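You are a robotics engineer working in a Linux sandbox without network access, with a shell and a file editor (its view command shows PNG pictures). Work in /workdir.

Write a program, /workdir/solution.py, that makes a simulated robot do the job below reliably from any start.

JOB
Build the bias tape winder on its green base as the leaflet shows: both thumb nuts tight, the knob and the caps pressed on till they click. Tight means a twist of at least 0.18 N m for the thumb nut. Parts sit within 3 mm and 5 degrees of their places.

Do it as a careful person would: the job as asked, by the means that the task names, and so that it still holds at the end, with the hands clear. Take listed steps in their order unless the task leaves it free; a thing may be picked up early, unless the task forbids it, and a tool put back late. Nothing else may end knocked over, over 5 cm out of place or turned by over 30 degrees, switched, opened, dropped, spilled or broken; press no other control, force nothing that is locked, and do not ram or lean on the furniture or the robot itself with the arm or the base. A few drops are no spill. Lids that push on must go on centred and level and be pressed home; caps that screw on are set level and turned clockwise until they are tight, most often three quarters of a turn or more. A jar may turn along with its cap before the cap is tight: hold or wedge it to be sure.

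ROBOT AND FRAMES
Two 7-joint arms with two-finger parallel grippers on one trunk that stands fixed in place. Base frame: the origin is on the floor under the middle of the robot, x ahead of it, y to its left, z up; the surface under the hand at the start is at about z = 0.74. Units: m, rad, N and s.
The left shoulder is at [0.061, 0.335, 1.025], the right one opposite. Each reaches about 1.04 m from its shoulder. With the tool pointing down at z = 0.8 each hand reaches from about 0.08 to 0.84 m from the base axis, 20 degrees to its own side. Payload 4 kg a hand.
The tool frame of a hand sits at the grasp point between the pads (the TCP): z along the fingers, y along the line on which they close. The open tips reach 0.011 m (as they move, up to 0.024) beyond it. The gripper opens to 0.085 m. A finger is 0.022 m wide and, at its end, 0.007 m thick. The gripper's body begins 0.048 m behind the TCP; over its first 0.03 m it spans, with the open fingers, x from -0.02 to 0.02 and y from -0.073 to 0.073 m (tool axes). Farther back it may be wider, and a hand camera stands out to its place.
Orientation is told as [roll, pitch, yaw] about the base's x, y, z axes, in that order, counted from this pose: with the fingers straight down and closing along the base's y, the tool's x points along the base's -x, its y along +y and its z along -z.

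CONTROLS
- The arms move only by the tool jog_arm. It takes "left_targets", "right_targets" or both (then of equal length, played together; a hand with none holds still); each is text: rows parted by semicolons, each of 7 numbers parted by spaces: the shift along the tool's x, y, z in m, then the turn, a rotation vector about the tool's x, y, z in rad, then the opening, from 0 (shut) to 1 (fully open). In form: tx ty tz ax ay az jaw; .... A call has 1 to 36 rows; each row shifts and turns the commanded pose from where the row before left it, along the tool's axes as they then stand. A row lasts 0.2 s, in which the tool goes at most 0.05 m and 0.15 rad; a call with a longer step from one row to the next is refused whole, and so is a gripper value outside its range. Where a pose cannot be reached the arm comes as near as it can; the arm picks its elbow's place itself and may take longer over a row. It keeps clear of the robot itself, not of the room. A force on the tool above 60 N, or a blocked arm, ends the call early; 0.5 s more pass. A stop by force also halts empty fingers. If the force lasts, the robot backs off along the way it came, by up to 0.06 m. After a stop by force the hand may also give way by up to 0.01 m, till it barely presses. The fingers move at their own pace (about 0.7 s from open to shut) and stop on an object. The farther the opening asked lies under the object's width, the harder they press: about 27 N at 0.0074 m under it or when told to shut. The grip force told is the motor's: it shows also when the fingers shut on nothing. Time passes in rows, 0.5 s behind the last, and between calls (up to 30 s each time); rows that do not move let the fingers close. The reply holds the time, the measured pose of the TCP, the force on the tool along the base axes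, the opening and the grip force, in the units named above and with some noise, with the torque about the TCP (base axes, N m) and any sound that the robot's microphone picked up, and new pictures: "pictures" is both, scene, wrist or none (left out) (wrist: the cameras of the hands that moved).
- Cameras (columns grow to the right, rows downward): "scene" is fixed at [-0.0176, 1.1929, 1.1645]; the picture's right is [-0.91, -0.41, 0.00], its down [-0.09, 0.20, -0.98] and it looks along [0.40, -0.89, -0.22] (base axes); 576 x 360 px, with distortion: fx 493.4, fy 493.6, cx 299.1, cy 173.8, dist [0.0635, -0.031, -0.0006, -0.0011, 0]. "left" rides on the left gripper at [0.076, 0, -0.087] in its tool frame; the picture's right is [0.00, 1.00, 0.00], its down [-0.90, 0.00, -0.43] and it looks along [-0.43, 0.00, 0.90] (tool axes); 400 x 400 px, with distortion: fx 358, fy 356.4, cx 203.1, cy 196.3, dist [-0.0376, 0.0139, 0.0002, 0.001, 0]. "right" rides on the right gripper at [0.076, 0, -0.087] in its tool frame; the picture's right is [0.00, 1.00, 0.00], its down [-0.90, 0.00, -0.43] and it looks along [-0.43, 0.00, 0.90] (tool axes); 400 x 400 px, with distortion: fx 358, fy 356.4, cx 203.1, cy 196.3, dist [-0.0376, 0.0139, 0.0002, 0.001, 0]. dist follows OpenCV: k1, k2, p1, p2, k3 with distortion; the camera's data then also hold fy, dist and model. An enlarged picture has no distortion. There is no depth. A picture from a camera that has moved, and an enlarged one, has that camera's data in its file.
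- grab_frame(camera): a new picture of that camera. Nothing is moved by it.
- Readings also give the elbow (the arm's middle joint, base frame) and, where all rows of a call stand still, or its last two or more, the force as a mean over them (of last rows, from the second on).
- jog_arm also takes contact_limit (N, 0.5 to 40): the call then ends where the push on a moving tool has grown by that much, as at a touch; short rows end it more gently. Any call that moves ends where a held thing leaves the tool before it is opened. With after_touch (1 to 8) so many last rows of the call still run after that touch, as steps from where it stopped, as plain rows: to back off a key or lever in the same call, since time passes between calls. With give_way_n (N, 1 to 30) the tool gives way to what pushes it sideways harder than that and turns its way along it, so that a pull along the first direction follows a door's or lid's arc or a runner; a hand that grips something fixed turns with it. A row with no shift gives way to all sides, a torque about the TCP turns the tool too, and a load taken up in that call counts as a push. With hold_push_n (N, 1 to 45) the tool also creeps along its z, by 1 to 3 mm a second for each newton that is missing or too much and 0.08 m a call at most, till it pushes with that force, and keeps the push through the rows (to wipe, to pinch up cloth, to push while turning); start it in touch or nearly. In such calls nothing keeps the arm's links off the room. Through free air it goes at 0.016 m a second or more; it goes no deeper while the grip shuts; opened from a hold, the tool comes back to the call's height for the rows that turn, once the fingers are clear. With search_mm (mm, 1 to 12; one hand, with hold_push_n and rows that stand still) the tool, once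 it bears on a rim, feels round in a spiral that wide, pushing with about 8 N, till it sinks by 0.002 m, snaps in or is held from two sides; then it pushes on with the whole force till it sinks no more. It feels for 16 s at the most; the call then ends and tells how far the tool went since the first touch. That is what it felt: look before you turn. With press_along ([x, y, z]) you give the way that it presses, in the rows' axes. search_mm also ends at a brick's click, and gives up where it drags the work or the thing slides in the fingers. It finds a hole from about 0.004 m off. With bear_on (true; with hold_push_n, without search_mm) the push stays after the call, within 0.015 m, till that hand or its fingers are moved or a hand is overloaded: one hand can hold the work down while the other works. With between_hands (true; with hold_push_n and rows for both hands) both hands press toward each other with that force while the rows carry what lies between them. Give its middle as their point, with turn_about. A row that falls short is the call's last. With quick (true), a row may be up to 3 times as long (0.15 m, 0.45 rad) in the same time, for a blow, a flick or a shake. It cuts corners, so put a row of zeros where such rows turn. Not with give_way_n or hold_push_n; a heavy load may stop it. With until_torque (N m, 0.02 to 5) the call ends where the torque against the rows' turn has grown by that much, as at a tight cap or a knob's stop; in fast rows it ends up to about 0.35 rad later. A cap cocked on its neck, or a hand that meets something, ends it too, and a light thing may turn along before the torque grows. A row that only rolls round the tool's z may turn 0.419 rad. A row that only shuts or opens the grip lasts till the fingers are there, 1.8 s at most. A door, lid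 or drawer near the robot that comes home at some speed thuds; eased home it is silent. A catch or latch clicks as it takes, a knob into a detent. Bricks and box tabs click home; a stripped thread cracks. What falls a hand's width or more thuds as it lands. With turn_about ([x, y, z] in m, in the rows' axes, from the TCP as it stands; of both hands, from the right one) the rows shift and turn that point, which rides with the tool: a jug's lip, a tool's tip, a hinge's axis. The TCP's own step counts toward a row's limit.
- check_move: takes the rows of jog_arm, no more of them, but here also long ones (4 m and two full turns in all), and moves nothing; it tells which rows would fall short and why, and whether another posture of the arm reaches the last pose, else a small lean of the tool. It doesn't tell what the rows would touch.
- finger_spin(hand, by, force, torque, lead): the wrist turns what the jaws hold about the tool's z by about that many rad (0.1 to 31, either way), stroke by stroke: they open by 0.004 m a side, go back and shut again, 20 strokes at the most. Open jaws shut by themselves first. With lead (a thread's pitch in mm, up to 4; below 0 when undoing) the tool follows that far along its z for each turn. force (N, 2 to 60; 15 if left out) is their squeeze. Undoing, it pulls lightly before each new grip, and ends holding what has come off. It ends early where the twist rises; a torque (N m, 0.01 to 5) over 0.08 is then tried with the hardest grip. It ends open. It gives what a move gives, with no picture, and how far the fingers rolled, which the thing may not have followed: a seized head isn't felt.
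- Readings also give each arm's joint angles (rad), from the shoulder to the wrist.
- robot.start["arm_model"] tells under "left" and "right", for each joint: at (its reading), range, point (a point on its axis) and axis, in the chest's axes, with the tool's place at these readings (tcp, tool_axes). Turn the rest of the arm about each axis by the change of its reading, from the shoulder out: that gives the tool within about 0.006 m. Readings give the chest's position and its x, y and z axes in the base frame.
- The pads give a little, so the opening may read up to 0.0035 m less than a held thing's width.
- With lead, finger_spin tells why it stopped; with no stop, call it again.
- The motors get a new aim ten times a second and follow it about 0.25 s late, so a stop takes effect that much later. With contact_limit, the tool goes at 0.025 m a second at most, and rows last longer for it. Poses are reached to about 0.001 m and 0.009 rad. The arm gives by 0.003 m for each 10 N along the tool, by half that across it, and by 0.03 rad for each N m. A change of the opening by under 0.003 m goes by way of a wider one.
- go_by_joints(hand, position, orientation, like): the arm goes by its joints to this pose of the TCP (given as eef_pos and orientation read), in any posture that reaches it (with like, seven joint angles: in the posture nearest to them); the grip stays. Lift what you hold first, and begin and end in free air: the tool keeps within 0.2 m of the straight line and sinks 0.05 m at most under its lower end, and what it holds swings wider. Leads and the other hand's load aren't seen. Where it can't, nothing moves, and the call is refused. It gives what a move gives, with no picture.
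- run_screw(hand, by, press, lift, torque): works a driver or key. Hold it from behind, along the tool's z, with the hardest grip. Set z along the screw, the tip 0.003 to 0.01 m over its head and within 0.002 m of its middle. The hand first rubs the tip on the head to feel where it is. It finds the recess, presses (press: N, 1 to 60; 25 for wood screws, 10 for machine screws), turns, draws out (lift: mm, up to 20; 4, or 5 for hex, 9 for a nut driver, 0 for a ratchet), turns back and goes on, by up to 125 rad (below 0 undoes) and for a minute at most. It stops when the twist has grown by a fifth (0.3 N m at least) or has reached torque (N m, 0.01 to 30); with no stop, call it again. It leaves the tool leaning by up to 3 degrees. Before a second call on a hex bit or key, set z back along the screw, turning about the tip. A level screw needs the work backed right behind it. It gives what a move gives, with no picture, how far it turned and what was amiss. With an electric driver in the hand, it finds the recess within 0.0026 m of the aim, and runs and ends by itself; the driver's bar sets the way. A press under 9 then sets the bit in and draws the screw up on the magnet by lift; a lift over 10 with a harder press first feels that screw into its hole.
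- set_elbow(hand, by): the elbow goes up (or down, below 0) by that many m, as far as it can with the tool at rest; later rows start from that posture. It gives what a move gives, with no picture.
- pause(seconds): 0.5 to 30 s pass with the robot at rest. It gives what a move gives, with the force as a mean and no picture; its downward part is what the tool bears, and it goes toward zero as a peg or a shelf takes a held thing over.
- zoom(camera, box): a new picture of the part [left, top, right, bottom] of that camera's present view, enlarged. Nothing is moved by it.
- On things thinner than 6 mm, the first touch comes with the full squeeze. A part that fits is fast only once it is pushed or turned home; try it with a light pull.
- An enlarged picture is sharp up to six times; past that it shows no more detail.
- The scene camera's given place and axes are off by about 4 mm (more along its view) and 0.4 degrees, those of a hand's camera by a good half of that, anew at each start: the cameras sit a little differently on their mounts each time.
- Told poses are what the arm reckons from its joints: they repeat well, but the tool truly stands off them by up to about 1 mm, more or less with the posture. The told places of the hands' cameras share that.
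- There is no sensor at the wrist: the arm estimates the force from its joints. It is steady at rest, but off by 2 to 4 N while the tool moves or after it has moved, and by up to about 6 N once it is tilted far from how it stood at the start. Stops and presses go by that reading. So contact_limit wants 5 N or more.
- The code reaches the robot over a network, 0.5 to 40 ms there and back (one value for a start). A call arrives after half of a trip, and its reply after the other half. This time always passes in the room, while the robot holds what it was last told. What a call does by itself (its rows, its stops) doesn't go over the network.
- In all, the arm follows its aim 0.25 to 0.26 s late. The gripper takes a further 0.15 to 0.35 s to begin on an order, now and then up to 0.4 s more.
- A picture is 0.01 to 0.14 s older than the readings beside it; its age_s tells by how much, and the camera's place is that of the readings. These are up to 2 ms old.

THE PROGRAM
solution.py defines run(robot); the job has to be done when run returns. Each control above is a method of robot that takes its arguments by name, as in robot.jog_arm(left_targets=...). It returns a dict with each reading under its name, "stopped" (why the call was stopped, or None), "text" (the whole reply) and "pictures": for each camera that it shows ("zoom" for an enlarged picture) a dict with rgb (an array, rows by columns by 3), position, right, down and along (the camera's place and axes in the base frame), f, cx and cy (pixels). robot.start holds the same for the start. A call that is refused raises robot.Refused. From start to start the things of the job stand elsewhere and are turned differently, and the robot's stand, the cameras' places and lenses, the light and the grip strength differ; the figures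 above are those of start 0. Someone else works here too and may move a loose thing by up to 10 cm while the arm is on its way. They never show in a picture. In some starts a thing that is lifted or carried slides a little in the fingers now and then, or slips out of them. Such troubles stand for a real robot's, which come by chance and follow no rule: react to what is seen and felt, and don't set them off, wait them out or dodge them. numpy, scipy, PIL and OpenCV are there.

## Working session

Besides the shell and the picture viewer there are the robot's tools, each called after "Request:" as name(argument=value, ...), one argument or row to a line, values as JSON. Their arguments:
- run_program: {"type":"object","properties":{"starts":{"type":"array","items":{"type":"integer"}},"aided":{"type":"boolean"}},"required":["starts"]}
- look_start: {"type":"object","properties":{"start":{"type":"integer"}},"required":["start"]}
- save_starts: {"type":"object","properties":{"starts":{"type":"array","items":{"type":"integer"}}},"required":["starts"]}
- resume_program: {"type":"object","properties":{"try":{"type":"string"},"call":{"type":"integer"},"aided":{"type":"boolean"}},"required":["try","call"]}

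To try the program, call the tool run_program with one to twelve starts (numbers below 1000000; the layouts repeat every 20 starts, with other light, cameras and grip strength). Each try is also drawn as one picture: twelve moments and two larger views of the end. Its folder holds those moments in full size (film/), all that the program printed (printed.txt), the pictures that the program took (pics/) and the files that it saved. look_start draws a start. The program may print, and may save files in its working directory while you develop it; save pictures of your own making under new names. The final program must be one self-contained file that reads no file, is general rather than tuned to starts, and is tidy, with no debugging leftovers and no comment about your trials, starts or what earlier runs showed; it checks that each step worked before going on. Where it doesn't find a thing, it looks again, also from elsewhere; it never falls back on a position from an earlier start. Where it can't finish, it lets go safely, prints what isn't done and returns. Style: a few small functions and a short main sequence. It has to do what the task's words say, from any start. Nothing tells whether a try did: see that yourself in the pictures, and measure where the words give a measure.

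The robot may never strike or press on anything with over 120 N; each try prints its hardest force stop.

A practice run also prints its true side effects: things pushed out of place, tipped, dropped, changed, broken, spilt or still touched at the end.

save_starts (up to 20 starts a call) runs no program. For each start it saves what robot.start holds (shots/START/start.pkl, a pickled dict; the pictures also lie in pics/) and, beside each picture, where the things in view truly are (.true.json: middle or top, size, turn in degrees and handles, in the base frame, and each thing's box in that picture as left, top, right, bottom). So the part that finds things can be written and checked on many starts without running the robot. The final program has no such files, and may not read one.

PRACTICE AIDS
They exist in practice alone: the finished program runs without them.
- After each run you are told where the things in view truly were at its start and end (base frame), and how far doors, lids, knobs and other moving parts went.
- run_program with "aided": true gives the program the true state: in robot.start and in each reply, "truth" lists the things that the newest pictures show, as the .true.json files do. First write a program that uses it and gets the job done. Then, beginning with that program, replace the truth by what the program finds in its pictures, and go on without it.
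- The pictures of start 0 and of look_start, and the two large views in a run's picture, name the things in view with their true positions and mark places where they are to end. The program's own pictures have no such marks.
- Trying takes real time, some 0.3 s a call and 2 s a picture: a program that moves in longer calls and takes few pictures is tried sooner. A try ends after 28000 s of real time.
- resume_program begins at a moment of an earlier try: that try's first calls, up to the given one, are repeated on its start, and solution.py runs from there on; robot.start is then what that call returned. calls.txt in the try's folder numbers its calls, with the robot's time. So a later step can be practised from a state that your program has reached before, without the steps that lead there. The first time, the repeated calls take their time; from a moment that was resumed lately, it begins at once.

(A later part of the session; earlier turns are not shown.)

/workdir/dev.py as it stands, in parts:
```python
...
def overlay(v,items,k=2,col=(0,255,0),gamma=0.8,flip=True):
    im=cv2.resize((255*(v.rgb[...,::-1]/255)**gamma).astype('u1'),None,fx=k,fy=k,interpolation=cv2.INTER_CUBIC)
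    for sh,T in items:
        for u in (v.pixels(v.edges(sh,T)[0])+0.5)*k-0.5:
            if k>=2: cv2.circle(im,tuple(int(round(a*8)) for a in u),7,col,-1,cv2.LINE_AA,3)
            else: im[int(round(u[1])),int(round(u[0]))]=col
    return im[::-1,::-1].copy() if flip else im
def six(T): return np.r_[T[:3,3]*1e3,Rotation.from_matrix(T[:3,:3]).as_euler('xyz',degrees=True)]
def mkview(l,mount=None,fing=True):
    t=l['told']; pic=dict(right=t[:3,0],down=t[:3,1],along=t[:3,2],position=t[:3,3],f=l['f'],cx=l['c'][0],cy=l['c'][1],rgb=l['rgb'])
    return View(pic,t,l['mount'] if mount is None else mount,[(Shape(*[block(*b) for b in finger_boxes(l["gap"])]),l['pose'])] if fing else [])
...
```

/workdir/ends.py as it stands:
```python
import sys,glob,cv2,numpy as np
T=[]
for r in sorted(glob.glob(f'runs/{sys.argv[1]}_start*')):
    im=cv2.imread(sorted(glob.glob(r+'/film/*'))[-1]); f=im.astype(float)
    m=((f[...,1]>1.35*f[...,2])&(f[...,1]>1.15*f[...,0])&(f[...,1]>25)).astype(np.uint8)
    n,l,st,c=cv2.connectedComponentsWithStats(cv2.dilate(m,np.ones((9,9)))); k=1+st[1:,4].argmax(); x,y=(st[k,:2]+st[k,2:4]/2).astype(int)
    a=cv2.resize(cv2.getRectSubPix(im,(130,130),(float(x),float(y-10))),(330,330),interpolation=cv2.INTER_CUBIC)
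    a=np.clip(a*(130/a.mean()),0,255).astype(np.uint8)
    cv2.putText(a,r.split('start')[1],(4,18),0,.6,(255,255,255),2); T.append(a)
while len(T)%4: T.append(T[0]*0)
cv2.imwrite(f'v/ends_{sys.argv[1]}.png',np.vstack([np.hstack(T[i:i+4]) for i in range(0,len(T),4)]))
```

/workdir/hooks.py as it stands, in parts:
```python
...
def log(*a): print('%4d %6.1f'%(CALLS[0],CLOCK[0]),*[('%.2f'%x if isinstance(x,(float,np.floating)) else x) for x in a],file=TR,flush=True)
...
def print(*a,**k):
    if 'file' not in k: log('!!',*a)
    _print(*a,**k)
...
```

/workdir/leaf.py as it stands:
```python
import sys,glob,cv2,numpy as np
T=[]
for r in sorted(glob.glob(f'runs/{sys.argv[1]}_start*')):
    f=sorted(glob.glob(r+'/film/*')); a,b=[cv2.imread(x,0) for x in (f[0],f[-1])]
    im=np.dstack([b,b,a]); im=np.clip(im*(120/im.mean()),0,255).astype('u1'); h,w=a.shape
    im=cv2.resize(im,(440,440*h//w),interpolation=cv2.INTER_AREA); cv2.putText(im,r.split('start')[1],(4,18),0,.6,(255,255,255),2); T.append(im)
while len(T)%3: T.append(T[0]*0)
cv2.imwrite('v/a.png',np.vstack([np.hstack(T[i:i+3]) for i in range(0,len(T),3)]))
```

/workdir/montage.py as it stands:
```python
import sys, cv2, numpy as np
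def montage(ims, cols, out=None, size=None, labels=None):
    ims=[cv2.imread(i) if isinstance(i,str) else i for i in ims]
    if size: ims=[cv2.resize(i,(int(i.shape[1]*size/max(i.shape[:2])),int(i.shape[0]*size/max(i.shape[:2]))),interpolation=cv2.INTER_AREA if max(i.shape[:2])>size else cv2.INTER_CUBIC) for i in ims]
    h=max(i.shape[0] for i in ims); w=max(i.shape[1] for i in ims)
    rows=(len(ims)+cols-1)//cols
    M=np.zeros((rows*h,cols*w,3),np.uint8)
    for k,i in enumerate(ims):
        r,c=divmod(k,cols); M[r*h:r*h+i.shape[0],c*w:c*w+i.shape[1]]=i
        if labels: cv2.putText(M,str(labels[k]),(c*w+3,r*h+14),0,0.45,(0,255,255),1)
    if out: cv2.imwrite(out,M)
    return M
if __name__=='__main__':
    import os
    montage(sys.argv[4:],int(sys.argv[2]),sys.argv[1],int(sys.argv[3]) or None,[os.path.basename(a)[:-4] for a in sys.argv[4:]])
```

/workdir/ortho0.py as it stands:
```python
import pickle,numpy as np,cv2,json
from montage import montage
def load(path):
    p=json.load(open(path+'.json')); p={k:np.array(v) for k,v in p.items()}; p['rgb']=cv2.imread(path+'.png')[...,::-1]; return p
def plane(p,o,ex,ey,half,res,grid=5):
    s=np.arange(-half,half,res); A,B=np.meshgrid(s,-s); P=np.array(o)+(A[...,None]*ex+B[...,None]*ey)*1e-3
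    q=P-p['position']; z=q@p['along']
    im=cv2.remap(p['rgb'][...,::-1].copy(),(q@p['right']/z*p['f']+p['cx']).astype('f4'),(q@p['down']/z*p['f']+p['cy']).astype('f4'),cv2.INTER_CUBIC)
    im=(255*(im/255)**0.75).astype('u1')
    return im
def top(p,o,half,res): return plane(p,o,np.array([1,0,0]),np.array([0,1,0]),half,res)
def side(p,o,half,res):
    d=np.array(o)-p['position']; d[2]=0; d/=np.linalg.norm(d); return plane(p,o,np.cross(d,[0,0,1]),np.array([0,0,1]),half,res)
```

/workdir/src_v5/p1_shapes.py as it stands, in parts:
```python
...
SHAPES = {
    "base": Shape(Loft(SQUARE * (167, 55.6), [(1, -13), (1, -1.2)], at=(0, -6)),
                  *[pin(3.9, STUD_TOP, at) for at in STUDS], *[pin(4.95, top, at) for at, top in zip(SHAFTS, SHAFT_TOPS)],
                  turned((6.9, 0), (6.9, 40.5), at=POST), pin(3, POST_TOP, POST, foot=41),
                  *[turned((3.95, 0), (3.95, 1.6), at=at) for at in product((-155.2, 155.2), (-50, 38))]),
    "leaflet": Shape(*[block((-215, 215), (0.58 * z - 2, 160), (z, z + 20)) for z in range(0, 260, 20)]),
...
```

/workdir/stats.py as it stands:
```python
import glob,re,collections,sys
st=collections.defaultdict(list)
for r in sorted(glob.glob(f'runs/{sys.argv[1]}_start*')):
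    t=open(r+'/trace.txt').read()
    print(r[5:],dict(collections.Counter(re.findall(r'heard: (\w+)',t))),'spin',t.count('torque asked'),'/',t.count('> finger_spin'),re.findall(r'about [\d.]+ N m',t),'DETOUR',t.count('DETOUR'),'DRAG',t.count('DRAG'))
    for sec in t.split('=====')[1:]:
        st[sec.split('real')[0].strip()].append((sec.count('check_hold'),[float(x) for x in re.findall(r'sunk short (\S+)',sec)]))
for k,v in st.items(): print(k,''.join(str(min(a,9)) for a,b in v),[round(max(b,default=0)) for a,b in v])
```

Request:
run_program(
  starts=[127,130,132,134,135,138,141,145,157,146,162,156],
)

```text
start 127: the program ran to its end; ended at 1027 s after 439 calls; force stops 0; side effects: none; picture: runs/034_start127/film.png
truly, at the start (base frame, m): thrust collar middle [0.395, 0.438, 0.745], turned 162.0 degrees; thrust collar middle [0.314, 0.5, 0.745], turned -164.0 degrees; thrust collar middle [0.341, 0.291, 0.745], turned 29.0 degrees; large gear middle [0.441, 0.329, 0.762], turned 99.0 degrees; idler gear middle [0.649, 0.424, 0.751], turned -106.0 degrees; small gear middle [0.542, 0.382, 0.762], turned -180.0 degrees; bridge pillar middle [0.574, 0.291, 0.756], turned -149.0 degrees; bridge pillar middle [0.563, 0.106, 0.756], turned 168.0 degrees; bridge plate middle [0.662, 0.061, 0.744], turned 83.0 degrees; crank arm middle [0.355, 0.035, 0.756], turned -3.0 degrees; lower reel flange middle [0.377, -0.26, 0.748], turned -25.0 degrees; reel core middle [0.501, -0.155, 0.752], turned 103.0 degrees; upper reel flange middle [0.626, -0.175, 0.748], turned -159.0 degrees; guide roller middle [0.522, -0.312, 0.756], turned -35.0 degrees; thumb nut middle [0.351, 0.356, 0.748], turned 145.0 degrees; thumb nut middle [0.56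, -0.007, 0.748], turned 76.0 degrees
truly, at the end (base frame, m): thrust collar middle [0.467, 0.183, 0.759], turned 116.0 degrees; thrust collar middle [0.467, 0.055, 0.759], turned -2.0 degrees; large gear middle [0.467, 0.183, 0.787], turned 86.0 degrees; idler gear middle [0.467, 0.107, 0.775], turned -150.0 degrees; small gear middle [0.467, 0.055, 0.786], turned 171.0 degrees; bridge pillar middle [0.467, 0.258, 0.77], turned -164.0 degrees; bridge pillar middle [0.467, -0.027, 0.77], turned 108.0 degrees; bridge plate middle [0.467, 0.116, 0.791], turned -90.0 degrees; crank arm middle [0.466, 0.164, 0.813], turned -94.0 degrees; lower reel flange middle [0.467, 0.055, 0.805], turned -9.0 degrees; reel core middle [0.468, 0.055, 0.813], turned 111.0 degrees; upper reel flange middle [0.467, 0.055, 0.834], turned -131.0 degrees; guide roller middle [0.423, 0.008, 0.81], turned -36.0 degrees; thumb nut middle [0.467, -0.027, 0.803], turned 101.0 degrees; thumb nut middle [0.467, 0.258, 0.803], turned 42.0 degrees; crank knob middle [0.465, 0.138, 0.827], turned -22.0 degrees
the large gear does not show in its place; looking for it
the winder is built

start 130: the program ran to its end; ended at 1637 s after 672 calls; force stops 0; side effects: none; picture: runs/034_start130/film.png
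truly, at the start (base frame, m): thrust collar middle [0.346, 0.29, 0.745], turned 179.0 degrees; thrust collar middle [0.616, -0.119, 0.745], turned 60.0 degrees; thrust collar middle [0.385, 0.282, 0.745], turned 60.0 degrees; large gear middle [0.553, 0.163, 0.762], turned 141.0 degrees; idler gear middle [0.685, 0.168, 0.751], turned -55.0 degrees; small gear middle [0.442, 0.289, 0.762], turned -95.0 degrees; bridge pillar middle [0.346, 0.095, 0.756], turned -25.0 degrees; bridge pillar middle [0.506, 0.26, 0.756], turned -48.0 degrees; bridge plate middle [0.686, -0.077, 0.744], turned -90.0 degrees; crank arm middle [0.41, -0.084, 0.756], turned -11.0 degrees; lower reel flange middle [0.43, -0.383, 0.748], turned 86.0 degrees; reel core middle [0.41, -0.513, 0.752], turned 71.0 degrees; upper reel flange middle [0.573, -0.388, 0.748], turned -122.0 degrees; guide roller middle [0.557, -0.282, 0.756], turned 159.0 degrees; thumb nut middle [0.425, -0.142, 0.748], turned -2.0 degrees; thumb nut middle [0.406, 0.102, 0.748], turned -67.0 degrees
truly, at the end (base frame, m): large gear middle [0.517, -0.017, 0.787], turned 91.0 degrees; idler gear middle [0.517, -0.093, 0.775], turned -74.0 degrees; small gear middle [0.517, -0.145, 0.786], turned -178.0 degrees; bridge pillar middle [0.517, -0.227, 0.77], turned -71.0 degrees; bridge pillar middle [0.517, 0.058, 0.77], turned -54.0 degrees; bridge plate middle [0.517, -0.085, 0.791], turned -90.0 degrees; crank arm middle [0.518, -0.036, 0.813], turned -89.0 degrees; lower reel flange middle [0.517, -0.145, 0.805], turned 92.0 degrees; reel core middle [0.517, -0.145, 0.813], turned 114.0 degrees; upper reel flange middle [0.517, -0.145, 0.834], turned -92.0 degrees; guide roller middle [0.473, -0.192, 0.81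], turned -133.0 degrees; thumb nut middle [0.517, -0.227, 0.803], turned -64.0 degrees; thumb nut middle [0.517, 0.058, 0.803], turned -30.0 degrees; crank knob middle [0.518, -0.062, 0.827], turned -1.0 degrees; axle cap middle [0.517, -0.145, 0.851], turned 93.0 degrees; axle cap middle [0.517, -0.017, 0.819], turned -48.0 degrees
a part has slipped out of the left hand; looking for it
the fingers missed the bridge pillar; looking for it
the bridge pillar does not sit in the fingers as it should; putting it back
a part has slipped out of the left hand; looking for it
a part has slipped out of the right hand; looking for it
a part has slipped out of the left hand; looking for it
the winder is built

start 132: the program ran to its end; ended at 1106 s after 454 calls; force stops 0; side effects: none; picture: runs/034_start132/film.png
truly, at the start (base frame, m): thrust collar middle [0.586, 0.396, 0.745], turned 1.0 degrees; thrust collar middle [0.679, 0.35, 0.745], turned 98.0 degrees; thrust collar middle [0.4, 0.275, 0.745], turned -142.0 degrees; large gear middle [0.596, 0.299, 0.762], turned -93.0 degrees; idler gear middle [0.399, 0.145, 0.751], turned 31.0 degrees; small gear middle [0.689, 0.432, 0.762], turned -2.0 degrees; bridge pillar middle [0.706, 0.225, 0.756], turned -31.0 degrees; bridge pillar middle [0.704, 0.097, 0.756], turned 165.0 degrees; bridge plate middle [0.652, 0.06, 0.744], turned -90.0 degrees; crank arm middle [0.588, 0.097, 0.756], turned 112.0 degrees; lower reel flange middle [0.553, -0.195, 0.748], turned 177.0 degrees; reel core middle [0.554, -0.348, 0.752], turned 143.0 degrees; upper reel flange middle [0.702, -0.2, 0.748], turned 27.0 degrees; guide roller middle [0.712, -0.006, 0.756], turned -145.0 degrees; thumb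 nut middle [0.393, 0.022, 0.748], turned -128.0 degrees; thumb nut middle [0.396, 0.327, 0.748], turned -52.0 degrees
truly, at the end (base frame, m): thrust collar middle [0.517, 0.133, 0.759], turned -33.0 degrees; thrust collar middle [0.517, 0.057, 0.759], turned 112.0 degrees; thrust collar middle [0.517, 0.005, 0.759], turned -159.0 degrees; large gear middle [0.517, 0.133, 0.787], turned -92.0 degrees; idler gear middle [0.517, 0.057, 0.775], turned 28.0 degrees; small gear middle [0.517, 0.005, 0.786], turned -5.0 degrees; bridge pillar middle [0.517, 0.208, 0.77], turned -33.0 degrees; bridge pillar middle [0.517, -0.077, 0.77], turned 74.0 degrees; bridge plate middle [0.517, 0.065, 0.791], turned -90.0 degrees; crank arm middle [0.516, 0.114, 0.813], turned -92.0 degrees; lower reel flange middle [0.517, 0.005, 0.805], turned 174.0 degrees; reel core middle [0.518, 0.005, 0.813], turned -175.0 degrees; upper reel flange middle [0.517, 0.005, 0.834], turned 56.0 degrees; guide roller middle [0.473, -0.042, 0.81], turned -113.0 degrees; thumb nut middle [0.517, 0.208, 0.803], turned -137.0 degrees; thumb nut middle [0.517, -0.077, 0.803], turned -121.0 degrees
the large gear is not where it was; looking for it
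the winder is built

start 134: the program ran to its end; ended at 1118 s after 470 calls; force stops 0; side effects: none; picture: runs/034_start134/film.png
truly, at the start (base frame, m): thrust collar middle [0.463, 0.232, 0.745], turned -38.0 degrees; thrust collar middle [0.456, -0.102, 0.745], turned 126.0 degrees; thrust collar middle [0.402, -0.072, 0.745], turned 95.0 degrees; large gear middle [0.585, 0.24, 0.762], turned -117.0 degrees; idler gear middle [0.724, 0.274, 0.751], turned -33.0 degrees; small gear middle [0.432, 0.365, 0.762], turned 103.0 degrees; bridge pillar middle [0.743, 0.113, 0.756], turned -41.0 degrees; bridge pillar middle [0.402, 0.036, 0.756], turned -105.0 degrees; bridge plate middle [0.687, -0.121, 0.744], turned -92.0 degrees; crank arm middle [0.446, 0.099, 0.756], turned -86.0 degrees; lower reel flange middle [0.481, -0.254, 0.748], turned -177.0 degrees; reel core middle [0.477, -0.419, 0.752], turned 18.0 degrees; upper reel flange middle [0.719, -0.388, 0.748], turned 25.0 degrees; guide roller middle [0.562, -0.257, 0.756], turned -69.0 degrees; thumb nut middle [0.728, 0.159, 0.748], turned 5.0 degrees; thumb nut middle [0.492, 0.372, 0.748], turned -112.0 degrees
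truly, at the end (base frame, m): thrust collar middle [0.567, -0.095, 0.759], turned -62.0 degrees; thrust collar middle [0.567, -0.043, 0.759], turned 126.0 degrees; thrust collar middle [0.567, 0.033, 0.759], turned 95.0 degrees; large gear middle [0.567, 0.033, 0.787], turned -179.0 degrees; idler gear middle [0.567, -0.043, 0.775], turned -57.0 degrees; small gear middle [0.567, -0.095, 0.786], turned 88.0 degrees; bridge pillar middle [0.567, -0.177, 0.77], turned -40.0 degrees; bridge pillar middle [0.567, 0.108, 0.77], turned -74.0 degrees; bridge plate middle [0.568, -0.035, 0.791], turned -90.0 degrees; crank arm middle [0.568, 0.014, 0.813], turned -88.0 degrees; lower reel flange middle [0.568, -0.095, 0.805], turned 179.0 degrees; reel core middle [0.568, -0.095, 0.813], turned 50.0 degrees; upper reel flange middle [0.567, -0.095, 0.834], turned 54.0 degrees; guide roller middle [0.523, -0.142, 0.81], turned -67.0 degrees; thumb nut middle [0.567, -0.177, 0.803], turned -57.0 degrees; thumb nut middle [0.567, 0.108, 0.803], turned -155.0 degrees
the bridge pillar does not show in its place; looking for it
a part has slipped out of the right hand; looking for it
the winder is built

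start 135: the program ran to its end; ended at 995 s after 432 calls; force stops 0; side effects: none; picture: runs/034_start135/film.png
truly, at the start (base frame, m): thrust collar middle [0.368, -0.012, 0.745], turned 93.0 degrees; thrust collar middle [0.434, 0.406, 0.745], turned -165.0 degrees; thrust collar middle [0.515, 0.42, 0.745], turned 129.0 degrees; large gear middle [0.425, 0.29, 0.762], turned -118.0 degrees; idler gear middle [0.551, 0.313, 0.751], turned 169.0 degrees; small gear middle [0.353, 0.091, 0.762], turned -66.0 degrees; bridge pillar middle [0.556, -0.004, 0.756], turned -119.0 degrees; bridge pillar middle [0.627, 0.32, 0.756], turned -34.0 degrees; bridge plate middle [0.619, 0.051, 0.744], turned -94.0 degrees; crank arm middle [0.471, -0.212, 0.756], turned 153.0 degrees; lower reel flange middle [0.351, -0.197, 0.748], turned -125.0 degrees; reel core middle [0.434, -0.332, 0.752], turned 12.0 degrees; upper reel flange middle [0.627, -0.187, 0.748], turned -93.0 degrees; guide roller middle [0.361, -0.343, 0.756], turned -142.0 degrees; thumb nut middle [0.307, 0.178, 0.748], turned 178.0 degrees; thumb nut middle [0.553, 0.223, 0.748], turned 76.0 degrees
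truly, at the end (base frame, m): thrust collar middle [0.467, 0.083, 0.759], turned 93.0 degrees; thrust collar middle [0.467, -0.045, 0.759], turned 146.0 degrees; thrust collar middle [0.467, 0.007, 0.759], turned 88.0 degrees; large gear middle [0.467, 0.083, 0.787], turned -179.0 degrees; idler gear middle [0.467, 0.007, 0.775], turned 122.0 degrees; small gear middle [0.467, -0.045, 0.786], turned -88.0 degrees; bridge pillar middle [0.467, -0.127, 0.77], turned 153.0 degrees; bridge pillar middle [0.467, 0.158, 0.77], turned -51.0 degrees; bridge plate middle [0.467, 0.015, 0.791], turned -90.0 degrees; crank arm middle [0.468, 0.064, 0.813], turned -88.0 degrees; lower reel flange middle [0.467, -0.046, 0.805], turned -88.0 degrees; reel core middle [0.467, -0.045, 0.813], turned 37.0 degrees; upper reel flange middle [0.467, -0.045, 0.834], turned -77.0 degrees; guide roller middle [0.423, -0.092, 0.81], turned -70.0 degrees; thumb nut middle [0.467, -0.127, 0.803], turned 112.0 degrees; thumb nut middle [0.467, 0.158, 0.803], turned 39.0 degrees
the winder is built

start 138: the program ran to its end; ended at 1045 s after 464 calls; force stops 0; side effects: none; picture: runs/034_start138/film.png
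truly, at the start (base frame, m): thrust collar middle [0.366, -0.072, 0.745], turned 162.0 degrees; thrust collar middle [0.475, 0.227, 0.745], turned -42.0 degrees; thrust collar middle [0.346, 0.194, 0.745], turned 74.0 degrees; large gear middle [0.511, 0.14, 0.762], turned 169.0 degrees; idler gear middle [0.698, 0.18, 0.751], turned 28.0 degrees; small gear middle [0.421, 0.248, 0.762], turned 77.0 degrees; bridge pillar middle [0.613, 0.175, 0.756], turned -45.0 degrees; bridge pillar middle [0.549, 0.308, 0.756], turned 168.0 degrees; bridge plate middle [0.636, -0.126, 0.744], turned -83.0 degrees; crank arm middle [0.332, -0.306, 0.756], turned 121.0 degrees; lower reel flange middle [0.394, -0.508, 0.748], turned 53.0 degrees; reel core middle [0.429, -0.298, 0.752], turned 167.0 degrees; upper reel flange middle [0.56, -0.407, 0.748], turned -35.0 degrees; guide roller middle [0.656, -0.513, 0.756], turned 49.0 degrees; thumb nut middle [0.413, 0.075, 0.748], turned 36.0 degrees; thumb nut middle [0.428, -0.075, 0.748], turned 161.0 degrees
truly, at the end (base frame, m): thrust collar middle [0.517, -0.093, 0.759], turned 165.0 degrees; thrust collar middle [0.517, -0.145, 0.759], turned -53.0 degrees; thrust collar middle [0.517, -0.017, 0.759], turned 45.0 degrees; large gear middle [0.517, -0.017, 0.787], turned -180.0 degrees; idler gear middle [0.517, -0.093, 0.775], turned -7.0 degrees; small gear middle [0.517, -0.145, 0.786], turned -2.0 degrees; bridge pillar middle [0.517, 0.058, 0.77], turned -60.0 degrees; bridge pillar middle [0.517, -0.227, 0.77], turned 75.0 degrees; bridge plate middle [0.518, -0.084, 0.791], turned -90.0 degrees; crank arm middle [0.517, -0.036, 0.813], turned -90.0 degrees; lower reel flange middle [0.517, -0.145, 0.805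], turned 88.0 degrees; reel core middle [0.517, -0.145, 0.813], turned -180.0 degrees; upper reel flange middle [0.517, -0.145, 0.834], turned -5.0 degrees; guide roller middle [0.473, -0.192, 0.81], turned -22.0 degrees; thumb nut middle [0.517, 0.058, 0.803], turned -1.0 degrees; thumb nut middle [0.517, -0.227, 0.803], turned 133.0 degrees
the bridge pillar does not show in its place; looking for it
the fingers met something at the guide roller; looking for it
the winder is built

start 141: the program ran to its end; ended at 993 s after 428 calls; force stops 0; side effects: none; picture: runs/034_start141/film.png
truly, at the start (base frame, m): thrust collar middle [0.571, 0.299, 0.745], turned 136.0 degrees; thrust collar middle [0.532, 0.356, 0.745], turned -104.0 degrees; thrust collar middle [0.511, 0.309, 0.745], turned -58.0 degrees; large gear middle [0.414, 0.181, 0.762], turned 73.0 degrees; idler gear middle [0.564, 0.182, 0.751], turned -3.0 degrees; small gear middle [0.311, 0.221, 0.762], turned 8.0 degrees; bridge pillar middle [0.398, 0.31, 0.756], turned -42.0 degrees; bridge pillar middle [0.647, 0.132, 0.756], turned 133.0 degrees; bridge plate middle [0.605, -0.059, 0.744], turned -90.0 degrees; crank arm middle [0.347, -0.076, 0.756], turned 157.0 degrees; lower reel flange middle [0.375, -0.28, 0.748], turned 24.0 degrees; reel core middle [0.535, -0.349, 0.752], turned -11.0 degrees; upper reel flange middle [0.643, -0.42, 0.748], turned 153.0 degrees; guide roller middle [0.584, -0.325, 0.756], turned -178.0 degrees; thumb nut middle [0.325, 0.03, 0.748], turned -131.0 degrees; thumb nut middle [0.543, 0.101, 0.748], turned -77.0 degrees
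truly, at the end (base frame, m): thrust collar middle [0.467, 0.033, 0.759], turned 105.0 degrees; thrust collar middle [0.467, -0.095, 0.759], turned -151.0 degrees; thrust collar middle [0.467, -0.043, 0.759], turned -89.0 degrees; large gear middle [0.467, 0.033, 0.787], turned 91.0 degrees; idler gear middle [0.467, -0.043, 0.775], turned -24.0 degrees; small gear middle [0.467, -0.095, 0.786], turned -2.0 degrees; bridge pillar middle [0.467, -0.177, 0.77], turned -86.0 degrees; bridge pillar middle [0.467, 0.108, 0.77], turned 134.0 degrees; bridge plate middle [0.467, -0.035, 0.791], turned -90.0 degrees; crank arm middle [0.467, 0.014, 0.813], turned -89.0 degrees; lower reel flange middle [0.467, -0.095, 0.805], turned 88.0 degrees; reel core middle [0.467, -0.095, 0.813], turned 15.0 degrees; upper reel flange middle [0.467, -0.095, 0.834], turned -161.0 degrees; guide roller middle [0.423, -0.142, 0.81], turned 152.0 degrees; thumb nut middle [0.467, -0.177, 0.803], turned 162.0 degrees; thumb nut middle [0.467, 0.108, 0.803], turned -101.0 degrees
the winder is built

start 145: the program ran to its end; ended at 975 s after 421 calls; force stops 0; side effects: none; picture: runs/034_start145/film.png
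truly, at the start (base frame, m): thrust collar middle [0.26, 0.012, 0.745], turned 104.0 degrees; thrust collar middle [0.231, 0.128, 0.745], turned 88.0 degrees; thrust collar middle [0.276, -0.064, 0.745], turned 85.0 degrees; large gear middle [0.367, 0.143, 0.762], turned -105.0 degrees; idler gear middle [0.51, 0.155, 0.751], turned -138.0 degrees; small gear middle [0.626, 0.22, 0.762], turned 161.0 degrees; bridge pillar middle [0.286, 0.104, 0.756], turned 86.0 degrees; bridge pillar middle [0.398, 0.303, 0.756], turned -156.0 degrees; bridge plate middle [0.608, -0.035, 0.744], turned -89.0 degrees; crank arm middle [0.259, -0.144, 0.756], turned -80.0 degrees; lower reel flange middle [0.476, -0.493, 0.748], turned 150.0 degrees; reel core middle [0.465, -0.327, 0.752], turned 162.0 degrees; upper reel flange middle [0.338, -0.336, 0.748], turned 180.0 degrees; guide roller middle [0.31, -0.192, 0.756], turned 25.0 degrees; thumb nut middle [0.332, -0.054, 0.748], turned -98.0 degrees; thumb nut middle [0.518, -0.062, 0.748], turned 151.0 degrees
truly, at the end (base frame, m): large gear middle [0.417, -0.017, 0.786], turned -90.0 degrees; idler gear middle [0.417, -0.093, 0.775], turned -171.0 degrees; small gear middle [0.417, -0.145, 0.786], turned 89.0 degrees; bridge pillar middle [0.417, 0.058, 0.77], turned 72.0 degrees; bridge pillar middle [0.417, -0.227, 0.77], turned 145.0 degrees; bridge plate middle [0.417, -0.085, 0.791], turned -90.0 degrees; crank arm middle [0.417, -0.036, 0.813], turned -90.0 degrees; lower reel flange middle [0.417, -0.145, 0.805], turned 179.0 degrees; reel core middle [0.417, -0.145, 0.813], turned -172.0 degrees; upper reel flange middle [0.417, -0.145, 0.834], turned 180.0 degrees; guide roller middle [0.373, -0.192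, 0.81], turned 72.0 degrees; thumb nut middle [0.417, -0.227, 0.803], turned -128.0 degrees; thumb nut middle [0.417, 0.058, 0.803], turned -177.0 degrees; crank knob middle [0.417, -0.062, 0.827], turned -42.0 degrees; axle cap middle [0.417, -0.017, 0.82], turned -93.0 degrees; axle cap middle [0.417, -0.145, 0.851], turned 165.0 degrees
the winder is built

start 157: the program ran to its end; ended at 983 s after 426 calls; force stops 0; side effects: none; picture: runs/034_start157/film.png
truly, at the start (base frame, m): thrust collar middle [0.348, 0.288, 0.745], turned -135.0 degrees; thrust collar middle [0.536, 0.169, 0.745], turned 130.0 degrees; thrust collar middle [0.585, 0.221, 0.745], turned -154.0 degrees; large gear middle [0.45, 0.26, 0.762], turned -80.0 degrees; idler gear middle [0.682, 0.26, 0.751], turned -150.0 degrees; small gear middle [0.545, 0.296, 0.762], turned 10.0 degrees; bridge pillar middle [0.658, 0.08, 0.756], turned -89.0 degrees; bridge pillar middle [0.711, 0.391, 0.756], turned 68.0 degrees; bridge plate middle [0.585, -0.04, 0.744], turned -98.0 degrees; crank arm middle [0.345, 0.014, 0.756], turned 101.0 degrees; lower reel flange middle [0.347, -0.334, 0.748], turned -107.0 degrees; reel core middle [0.678, -0.342, 0.752], turned 71.0 degrees; upper reel flange middle [0.548, -0.297, 0.748], turned 0.0 degrees; guide roller middle [0.351, -0.163, 0.756], turned -27.0 degrees; thumb nut middle [0.315, 0.119, 0.748], turned 122.0 degrees; thumb nut middle [0.319, 0.184, 0.748], turned 91.0 degrees
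truly, at the end (base frame, m): thrust collar middle [0.467, -0.095, 0.759], turned 121.0 degrees; thrust collar middle [0.467, -0.043, 0.759], turned 117.0 degrees; thrust collar middle [0.467, 0.033, 0.759], turned 176.0 degrees; large gear middle [0.467, 0.033, 0.787], turned -89.0 degrees; idler gear middle [0.467, -0.043, 0.775], turned 172.0 degrees; small gear middle [0.467, -0.095, 0.786], turned 0.0 degrees; bridge pillar middle [0.467, -0.177, 0.77], turned -87.0 degrees; bridge pillar middle [0.467, 0.108, 0.77], turned 53.0 degrees; bridge plate middle [0.468, -0.035, 0.791], turned -90.0 degrees; crank arm middle [0.468, 0.014, 0.813], turned -89.0 degrees; lower reel flange middle [0.467, -0.095, 0.805], turned -88.0 degrees; reel core middle [0.468, -0.095, 0.813], turned 99.0 degrees; upper reel flange middle [0.467, -0.095, 0.834], turned 30.0 degrees; guide roller middle [0.423, -0.142, 0.81], turned -13.0 degrees; thumb nut middle [0.467, 0.108, 0.803], turned 51.0 degrees; thumb nut middle [0.467, -0.177, 0.803], turned 15.0 degrees
the winder is built

start 146: the program ran to its end; ended at 1104 s after 461 calls; force stops 0; side effects: none; picture: runs/034_start146/film.png
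truly, at the start (base frame, m): thrust collar middle [0.493, 0.452, 0.745], turned -18.0 degrees; thrust collar middle [0.436, 0.365, 0.745], turned 143.0 degrees; thrust collar middle [0.374, 0.137, 0.745], turned -171.0 degrees; large gear middle [0.42, 0.22, 0.762], turned 101.0 degrees; idler gear middle [0.647, 0.264, 0.751], turned -102.0 degrees; small gear middle [0.572, 0.37, 0.762], turned -37.0 degrees; bridge pillar middle [0.754, 0.29, 0.756], turned 111.0 degrees; bridge pillar middle [0.512, 0.238, 0.756], turned 52.0 degrees; bridge plate middle [0.648, -0.019, 0.744], turned -87.0 degrees; crank arm middle [0.341, -0.081, 0.756], turned 138.0 degrees; lower reel flange middle [0.476, -0.243, 0.748], turned -92.0 degrees; reel core middle [0.497, -0.341, 0.752], turned 24.0 degrees; upper reel flange middle [0.678, -0.333, 0.748], turned 37.0 degrees; guide roller middle [0.569, -0.203, 0.756], turned 41.0 degrees; thumb nut middle [0.368, 0.423, 0.748], turned -6.0 degrees; thumb nut middle [0.393, 0.083, 0.748], turned -79.0 degrees
truly, at the end (base frame, m): thrust collar middle [0.517, -0.045, 0.759], turned 92.0 degrees; thrust collar middle [0.517, 0.083, 0.759], turned 173.0 degrees; large gear middle [0.517, 0.083, 0.787], turned 90.0 degrees; idler gear middle [0.517, 0.007, 0.775], turned -138.0 degrees; small gear middle [0.517, -0.045, 0.786], turned -91.0 degrees; bridge pillar middle [0.517, -0.127, 0.77], turned 62.0 degrees; bridge pillar middle [0.517, 0.158, 0.77], turned 40.0 degrees; bridge plate middle [0.516, 0.015, 0.791], turned -90.0 degrees; crank arm middle [0.517, 0.064, 0.813], turned -90.0 degrees; lower reel flange middle [0.517, -0.045, 0.805], turned -91.0 degrees; reel core middle [0.518, -0.045, 0.813], turned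 55.0 degrees; upper reel flange middle [0.517, -0.045, 0.834], turned 66.0 degrees; guide roller middle [0.473, -0.092, 0.81], turned 58.0 degrees; thumb nut middle [0.517, 0.158, 0.803], turned -105.0 degrees; crank knob middle [0.517, 0.038, 0.827], turned 116.0 degrees; axle cap middle [0.517, -0.045, 0.851], turned -97.0 degrees
the large gear is not where it was; looking for it
the winder is built

start 162: the program ran to its end; ended at 1128 s after 473 calls; force stops 0; side effects: none; picture: runs/034_start162/film.png
truly, at the start (base frame, m): thrust collar middle [0.4, 0.09, 0.745], turned 52.0 degrees; thrust collar middle [0.478, 0.33, 0.745], turned -95.0 degrees; thrust collar middle [0.406, 0.453, 0.745], turned -145.0 degrees; large gear middle [0.613, 0.286, 0.762], turned -160.0 degrees; idler gear middle [0.827, 0.445, 0.751], turned 113.0 degrees; small gear middle [0.449, 0.396, 0.762], turned 11.0 degrees; bridge pillar middle [0.598, 0.43, 0.756], turned 59.0 degrees; bridge pillar middle [0.581, 0.366, 0.756], turned 87.0 degrees; bridge plate middle [0.709, 0.121, 0.744], turned -91.0 degrees; crank arm middle [0.403, 0.249, 0.756], turned 1.0 degrees; lower reel flange middle [0.401, -0.273, 0.748], turned -121.0 degrees; reel core middle [0.539, -0.326, 0.752], turned -95.0 degrees; upper reel flange middle [0.727, -0.193, 0.748], turned -1.0 degrees; guide roller middle [0.632, -0.3, 0.756], turned 52.0 degrees; thumb nut middle [0.447, -0.037, 0.748], turned 83.0 degrees; thumb nut middle [0.521, -0.18, 0.748], turned -165.0 degrees
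truly, at the end (base frame, m): thrust collar middle [0.567, 0.133, 0.759], turned 66.0 degrees; thrust collar middle [0.567, 0.057, 0.759], turned -92.0 degrees; thrust collar middle [0.567, 0.005, 0.759], turned -180.0 degrees; large gear middle [0.567, 0.133, 0.787], turned -179.0 degrees; idler gear middle [0.567, 0.057, 0.775], turned 57.0 degrees; small gear middle [0.567, 0.005, 0.786], turned 0.0 degrees; bridge pillar middle [0.567, -0.077, 0.77], turned 14.0 degrees; bridge pillar middle [0.567, 0.208, 0.77], turned 74.0 degrees; bridge plate middle [0.567, 0.065, 0.791], turned -90.0 degrees; crank arm middle [0.568, 0.114, 0.813], turned -88.0 degrees; lower reel flange middle [0.567, 0.005, 0.805], turned -90.0 degrees; reel core middle [0.567, 0.005, 0.813], turned -62.0 degrees; upper reel flange middle [0.567, 0.005, 0.834], turned 13.0 degrees; guide roller middle [0.523, -0.042, 0.81], turned 85.0 degrees; thumb nut middle [0.567, 0.208, 0.803], turned 99.0 degrees; thumb nut middle [0.567, -0.077, 0.803], turned -176.0 degrees
the fingers missed the idler gear; looking for it
the winder is built

start 156: the program ran to its end; ended at 1344 s after 579 calls; force stops 0; side effects: none; picture: runs/034_start156/film.png
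truly, at the start (base frame, m): thrust collar middle [0.748, 0.376, 0.745], turned 124.0 degrees; thrust collar middle [0.744, 0.49, 0.745], turned -65.0 degrees; thrust collar middle [0.599, 0.331, 0.745], turned -27.0 degrees; large gear middle [0.553, 0.428, 0.762], turned -94.0 degrees; idler gear middle [0.828, 0.424, 0.751], turned 34.0 degrees; small gear middle [0.494, 0.336, 0.762], turned 92.0 degrees; bridge pillar middle [0.46, 0.476, 0.756], turned 17.0 degrees; bridge pillar middle [0.445, 0.526, 0.756], turned 172.0 degrees; bridge plate middle [0.711, 0.175, 0.744], turned -75.0 degrees; crank arm middle [0.415, 0.333, 0.756], turned -74.0 degrees; lower reel flange middle [0.469, -0.172, 0.748], turned 136.0 degrees; reel core middle [0.437, 0.047, 0.752], turned 84.0 degrees; upper reel flange middle [0.723, -0.102, 0.748], turned -90.0 degrees; guide roller middle [0.537, -0.303, 0.756], turned 61.0 degrees; thumb nut middle [0.45, 0.246, 0.748], turned 112.0 degrees; thumb nut middle [0.429, 0.113, 0.748], turned -158.0 degrees
truly, at the end (base frame, m): thrust collar middle [0.567, 0.055, 0.759], turned 76.0 degrees; thrust collar middle [0.567, 0.107, 0.759], turned -79.0 degrees; thrust collar middle [0.567, 0.183, 0.759], turned -42.0 degrees; large gear middle [0.567, 0.183, 0.787], turned -89.0 degrees; idler gear middle [0.567, 0.107, 0.775], turned -42.0 degrees; small gear middle [0.567, 0.055, 0.786], turned 92.0 degrees; bridge pillar middle [0.567, -0.027, 0.77], turned -39.0 degrees; bridge pillar middle [0.567, 0.258, 0.77], turned 137.0 degrees; bridge plate middle [0.567, 0.116, 0.791], turned -90.0 degrees; crank arm middle [0.568, 0.164, 0.813], turned -89.0 degrees; lower reel flange middle [0.567, 0.055, 0.805], turned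 -178.0 degrees; reel core middle [0.567, 0.055, 0.813], turned 99.0 degrees; upper reel flange middle [0.567, 0.055, 0.834], turned -76.0 degrees; guide roller middle [0.523, 0.008, 0.81], turned 77.0 degrees; thumb nut middle [0.567, 0.258, 0.803], turned 102.0 degrees; thumb nut middle [0.567, -0.027, 0.803], turned -106.0 degrees
a part has slipped out of the left hand; looking for it
the thrust collar is not where it was; looking for it
the winder is built
```

```bash
cd /workdir; python stats.py 034; grep -B3 -A0 -E '!! the (large gear does|bridge pillar does not show|fingers met)' runs/034_start1{27,34,38}/trace.txt -h | cut -c1-200; ls -t v | head -40 | tr '\n' ' '; ls *.png | head -30
```

```text
034_start127 {'snap': 3} spin 2 / 2 [] DETOUR 0 DRAG 0
034_start130 {'snap': 3} spin 2 / 2 [] DETOUR 4 DRAG 0
034_start132 {'snap': 3} spin 2 / 2 [] DETOUR 0 DRAG 0
034_start134 {'snap': 3} spin 2 / 2 [] DETOUR 0 DRAG 0
034_start135 {'snap': 3} spin 2 / 4 [] DETOUR 0 DRAG 0
034_start138 {'snap': 3} spin 2 / 2 [] DETOUR 0 DRAG 0
034_start141 {'snap': 3} spin 2 / 2 [] DETOUR 0 DRAG 0
034_start145 {'snap': 3} spin 2 / 2 [] DETOUR 0 DRAG 0
034_start146 {'snap': 3} spin 2 / 2 [] DETOUR 0 DRAG 0
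034_start156 {'snap': 3} spin 2 / 2 [] DETOUR 0 DRAG 0
034_start157 {'snap': 3} spin 2 / 2 [] DETOUR 0 DRAG 0
034_start162 {'snap': 3} spin 2 / 2 [] DETOUR 0 DRAG 0
0 thrust collar 111111111111 [0, 1, 0, 0, 1, 1, 1, 1, 0, 0, 1, 0]
1 thrust collar 111111111111 [0, 1, 1, 1, 1, 1, 2, 1, 1, 0, 1, 1]
2 thrust collar 111111111111 [0, 0, -2, -1, -1, -1, -1, -1, -1, -2, 0, -1]
3 large gear 111111111111 [3, 2, 4, 1, 1, 1, 1, 1, 1, 1, 1, 1]
4 idler gear 111111111111 [1, 0, 0, 1, 1, 0, 0, 1, 1, 0, 1, 0]
5 small gear 111111111111 [0, 0, 0, 0, 0, 0, 0, 0, 0, 1, 0, 0]
6 bridge pillar 121112111311 [1, 1, 1, 0, 1, 53, 0, 0, 2, 54, 0, 0]
7 bridge pillar 111111111111 [0, 2, 1, 0, 2, 1, 0, 1, 0, 2, 1, 2]
8 bridge plate 222222222222 [1, 1, 1, 1, 1, 1, 0, 0, 10, 1, 1, 10]
9 thumb nut 111111111111 [8, 7, 8, 7, 8, 9, 9, 8, 8, 8, 8, 7]
10 thumb nut 111111111111 [8, 8, 8, 8, 8, 7, 8, 7, 9, 8, 7, 8]
11 guide roller 111111111111 [1, 0, 0, 0, 0, 0, 0, 1, 0, 0, 0, 0]
12 crank arm 111111111111 [0, 0, 0, 0, 0, 1, 0, 0, 0, 0, 4, 1]
13 lower reel flange 111111111111 [0, 0, 0, 0, 0, 0, 1, 0, 0, 0, 1, 0]
14 knob 111111111111 [0, 1, 0, 2, 0, 1, 2, 0, 0, 0, 0, 0]
15 reel core 111111111111 [1, 0, 1, 1, 1, 1, 1, 1, 1, 1, 1, 1]
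16 upper reel flange 111111111111 [1, 1, 1, 1, 1, 1, 1, 1, 1, 1, 1, 2]
17 cap 111111111111 [0, 0, 0, 1, 1, 1, 0, 1, 0, 0, 1, 1]
18 cap 111111111111 [0, 0, 0, 1, 0, 0, 0, 0, 0, 1, 0, 0]
  97  214.8   fit 23 check_hold l agr 0.51 d [-0.3 -0.1  0.5  0.   0.6  0. ]
  99  224.6   sunk short 2.51 F [-1.6, -3.9, 0.1] gap 24.00 26.70
 102  227.5   fit 24 inspect l agr 0.19 d [ 0.1 -0.1  0.3 -0.   0.  -1.7]
 102  227.5 !! the large gear does not show in its place; looking for it
--
 158  348.4   fit 37 check_hold l agr 0.64 d [-0.1  0.  -0.3 -0.   0.9 -0.6]
 160  357.2   sunk short 0.07 F [-0.2, -1.6, 0.4] gap 17.80 38.60
 163  360.1   fit 38 inspect l agr 0.68 d [-0.1 -0.1  0.2  0.2  0.  -1. ]
 163  360.1 !! the bridge pillar does not show in its place; looking for it
--
 167  364.0   fit 39 check_hold l agr 0.65 d [ 0.3 -0.5 -0.9 -0.   0.9 -1.5]
 169  372.7   sunk short 0.64 F [-0.8, 0.8, -0.1] gap 17.90 28.00
 172  375.6   fit 40 inspect l agr 0.64 d [ 0.  -0.1  0.1 -0.  -0.   0.4]
 172  375.6 !! the bridge pillar does not show in its place; looking for it
--
 295  729.5   plan right 0.32 leans [0. 0.] drop 0 at [ 655.7 -513.4  740.    -0.     0.     0.4] to [107.1 -44.   41.    0.    0.  105. ]
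 299  738.0   fit 56 inspect r agr 0.82 d [-0.1 -0.1  0.  -0.  -0.  -1.4]
 300  740.1   > jog_arm {'contact_limit': 9} z 797.2 F [1.2, -0.7, -0.1] T [0.15, 0.3, -0.11] gap 29.10 0.00 stopped in row 7 (right hand): CONTACT
 300  740.1 !! the fingers met something at the guide roller; looking for it
a.png show.png holds.pkl leaflet.png ends_027.png b.png plate25.png t20a.txt t20b.txt nut2.png o0.txt o1.txt drops.pkl th9.pkl th19.pkl th8.pkl th18.pkl th7.pkl th12.pkl th4.pkl th2.pkl th11.pkl th0.pkl th10.pkl s.png c19.pkl c9.pkl c18.pkl c8.pkl c16.pkl c7.pkl c12.pkl c4.pkl c11.pkl c2.pkl c10.pkl c0.pkl s8.png s0.png ls: cannot access '*.png': No such file or directory
```

```bash
cd /workdir && python leaf.py 034; python ends.py 034
```

```text
(no output)
```

View /workdir/v/a.png

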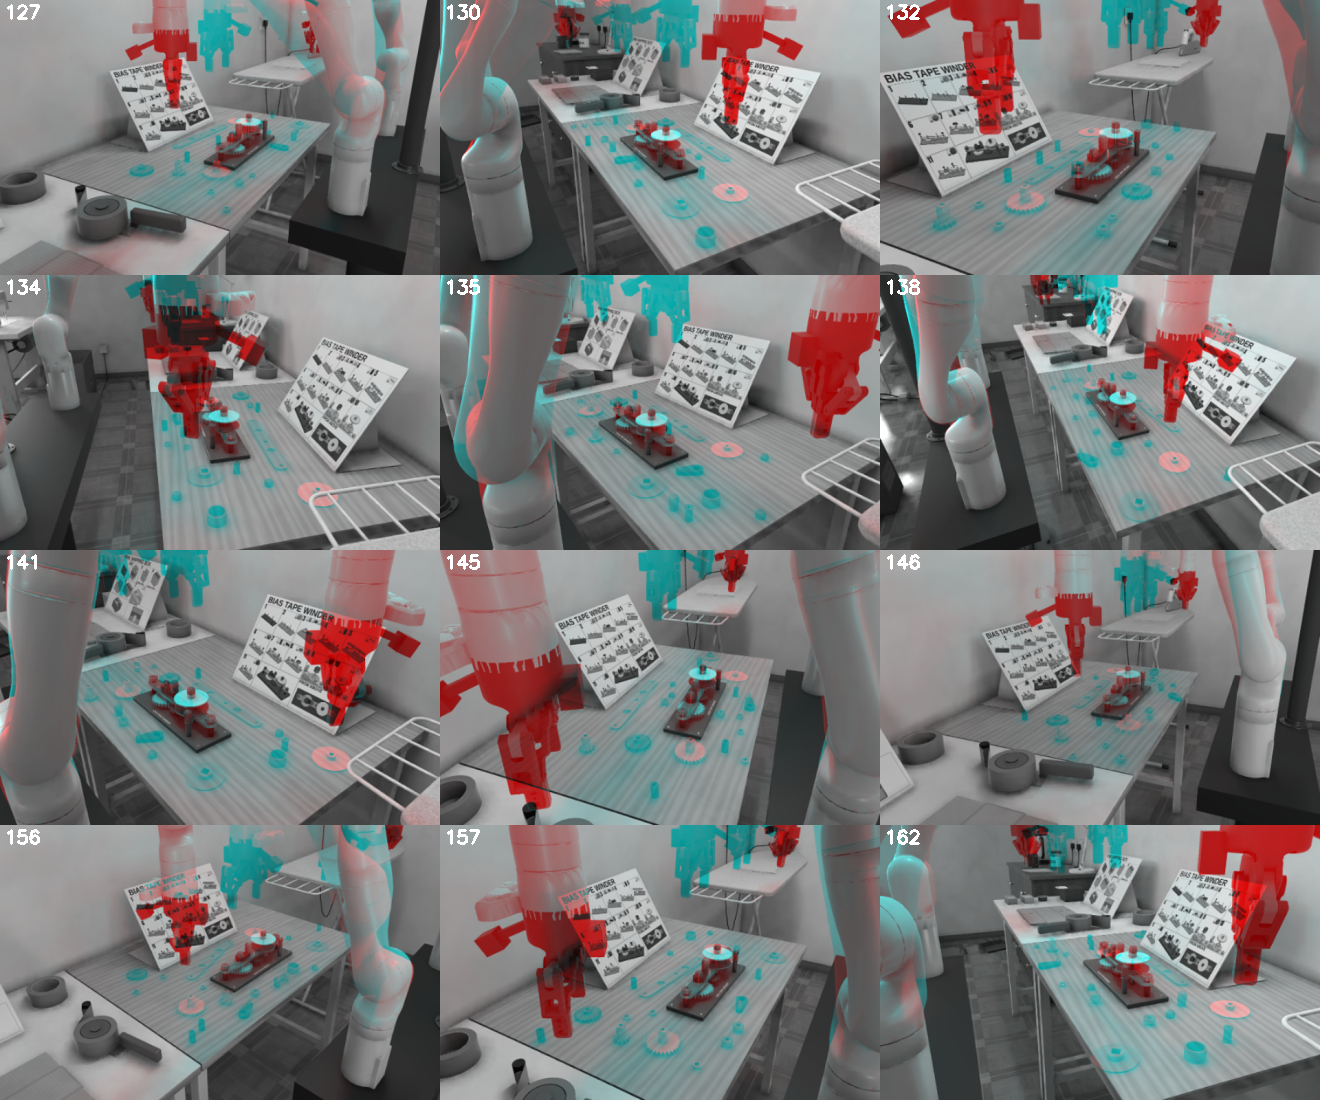

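```bash
cd /workdir && cat > t44.py <<'E'
from dev import *
ims=[]
for run,idx in (('034_start138',(56,60)),('028_start118',(61,65))):
    L=pickle.load(open(f'runs/{run}/log.pkl','rb'))
    for i in idx:
        l=L[i]; print(run,l['tag'],six(l['pose']),six(inv(l['kit'])@l['pose']))
        print([(n,six(inv(l['pose'])@P)[:2].round()) for n,P in l['things'] if norm((P-l['pose'])[:2,3])<0.15])
L=pickle.load(open(f'runs/034_start138/log.pkl','rb'))
for i in (56,57,58,59,8,9):
    l=L[i]; v=mkview(l,L[56]['mount']); ims.append(cv2.resize(overlay(v,[(SHAPES['furniture'],L[56]['kit'])],k=1,flip=False),(400,400)))
cv2.imwrite('v/a.png',np.vstack([np.hstack(ims[:3]),np.hstack(ims[3:])]))
E
python t44.py; grep -E "^ *(29[5-9]|30[0-2])\b" runs/034_start138/calls.txt | cut -c1-260
```

```text
034_start138 11 guide roller/inspect [ 655.   -513.5   815.4     0.23   -0.29  165.3 ] [ 428.33  138.38   61.4     0.23   -0.29 -104.61]
[('upper reel flange', array([118., -79.])), ('guide roller', array([-1., -1.]))]
034_start138 11 guide roller/inspect [ 656.   -513.4   816.7     0.11   -0.23 -106.23] [428.23 139.38  62.7    0.11  -0.23 -16.13]
[('upper reel flange', array([ -76., -121.])), ('guide roller', array([-0., -1.]))]
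028_start118 11 guide roller/inspect [ 655.2  -510.3   814.      0.11   -0.17  164.32] [ 425.98  139.22   60.      0.11   -0.17 -105.65]
[('upper reel flange', array([120., -75.])), ('guide roller', array([-0.,  1.]))]
028_start118 11 guide roller/inspect [ 655.6  -511.8   817.6     0.     -0.11 -106.11] [427.48 139.62  63.6    0.    -0.11 -16.08]
[('upper reel flange', array([ -76., -121.])), ('guide roller', array([-0.,  0.]))]
295 729.5 s zoom
296 731.5 s jog_arm
297 736.3 s jog_arm
298 738.0 s jog_arm
299 738.0 s zoom
300 740.1 s jog_arm
301 741.4 s jog_arm
302 742.9 s jog_arm
```

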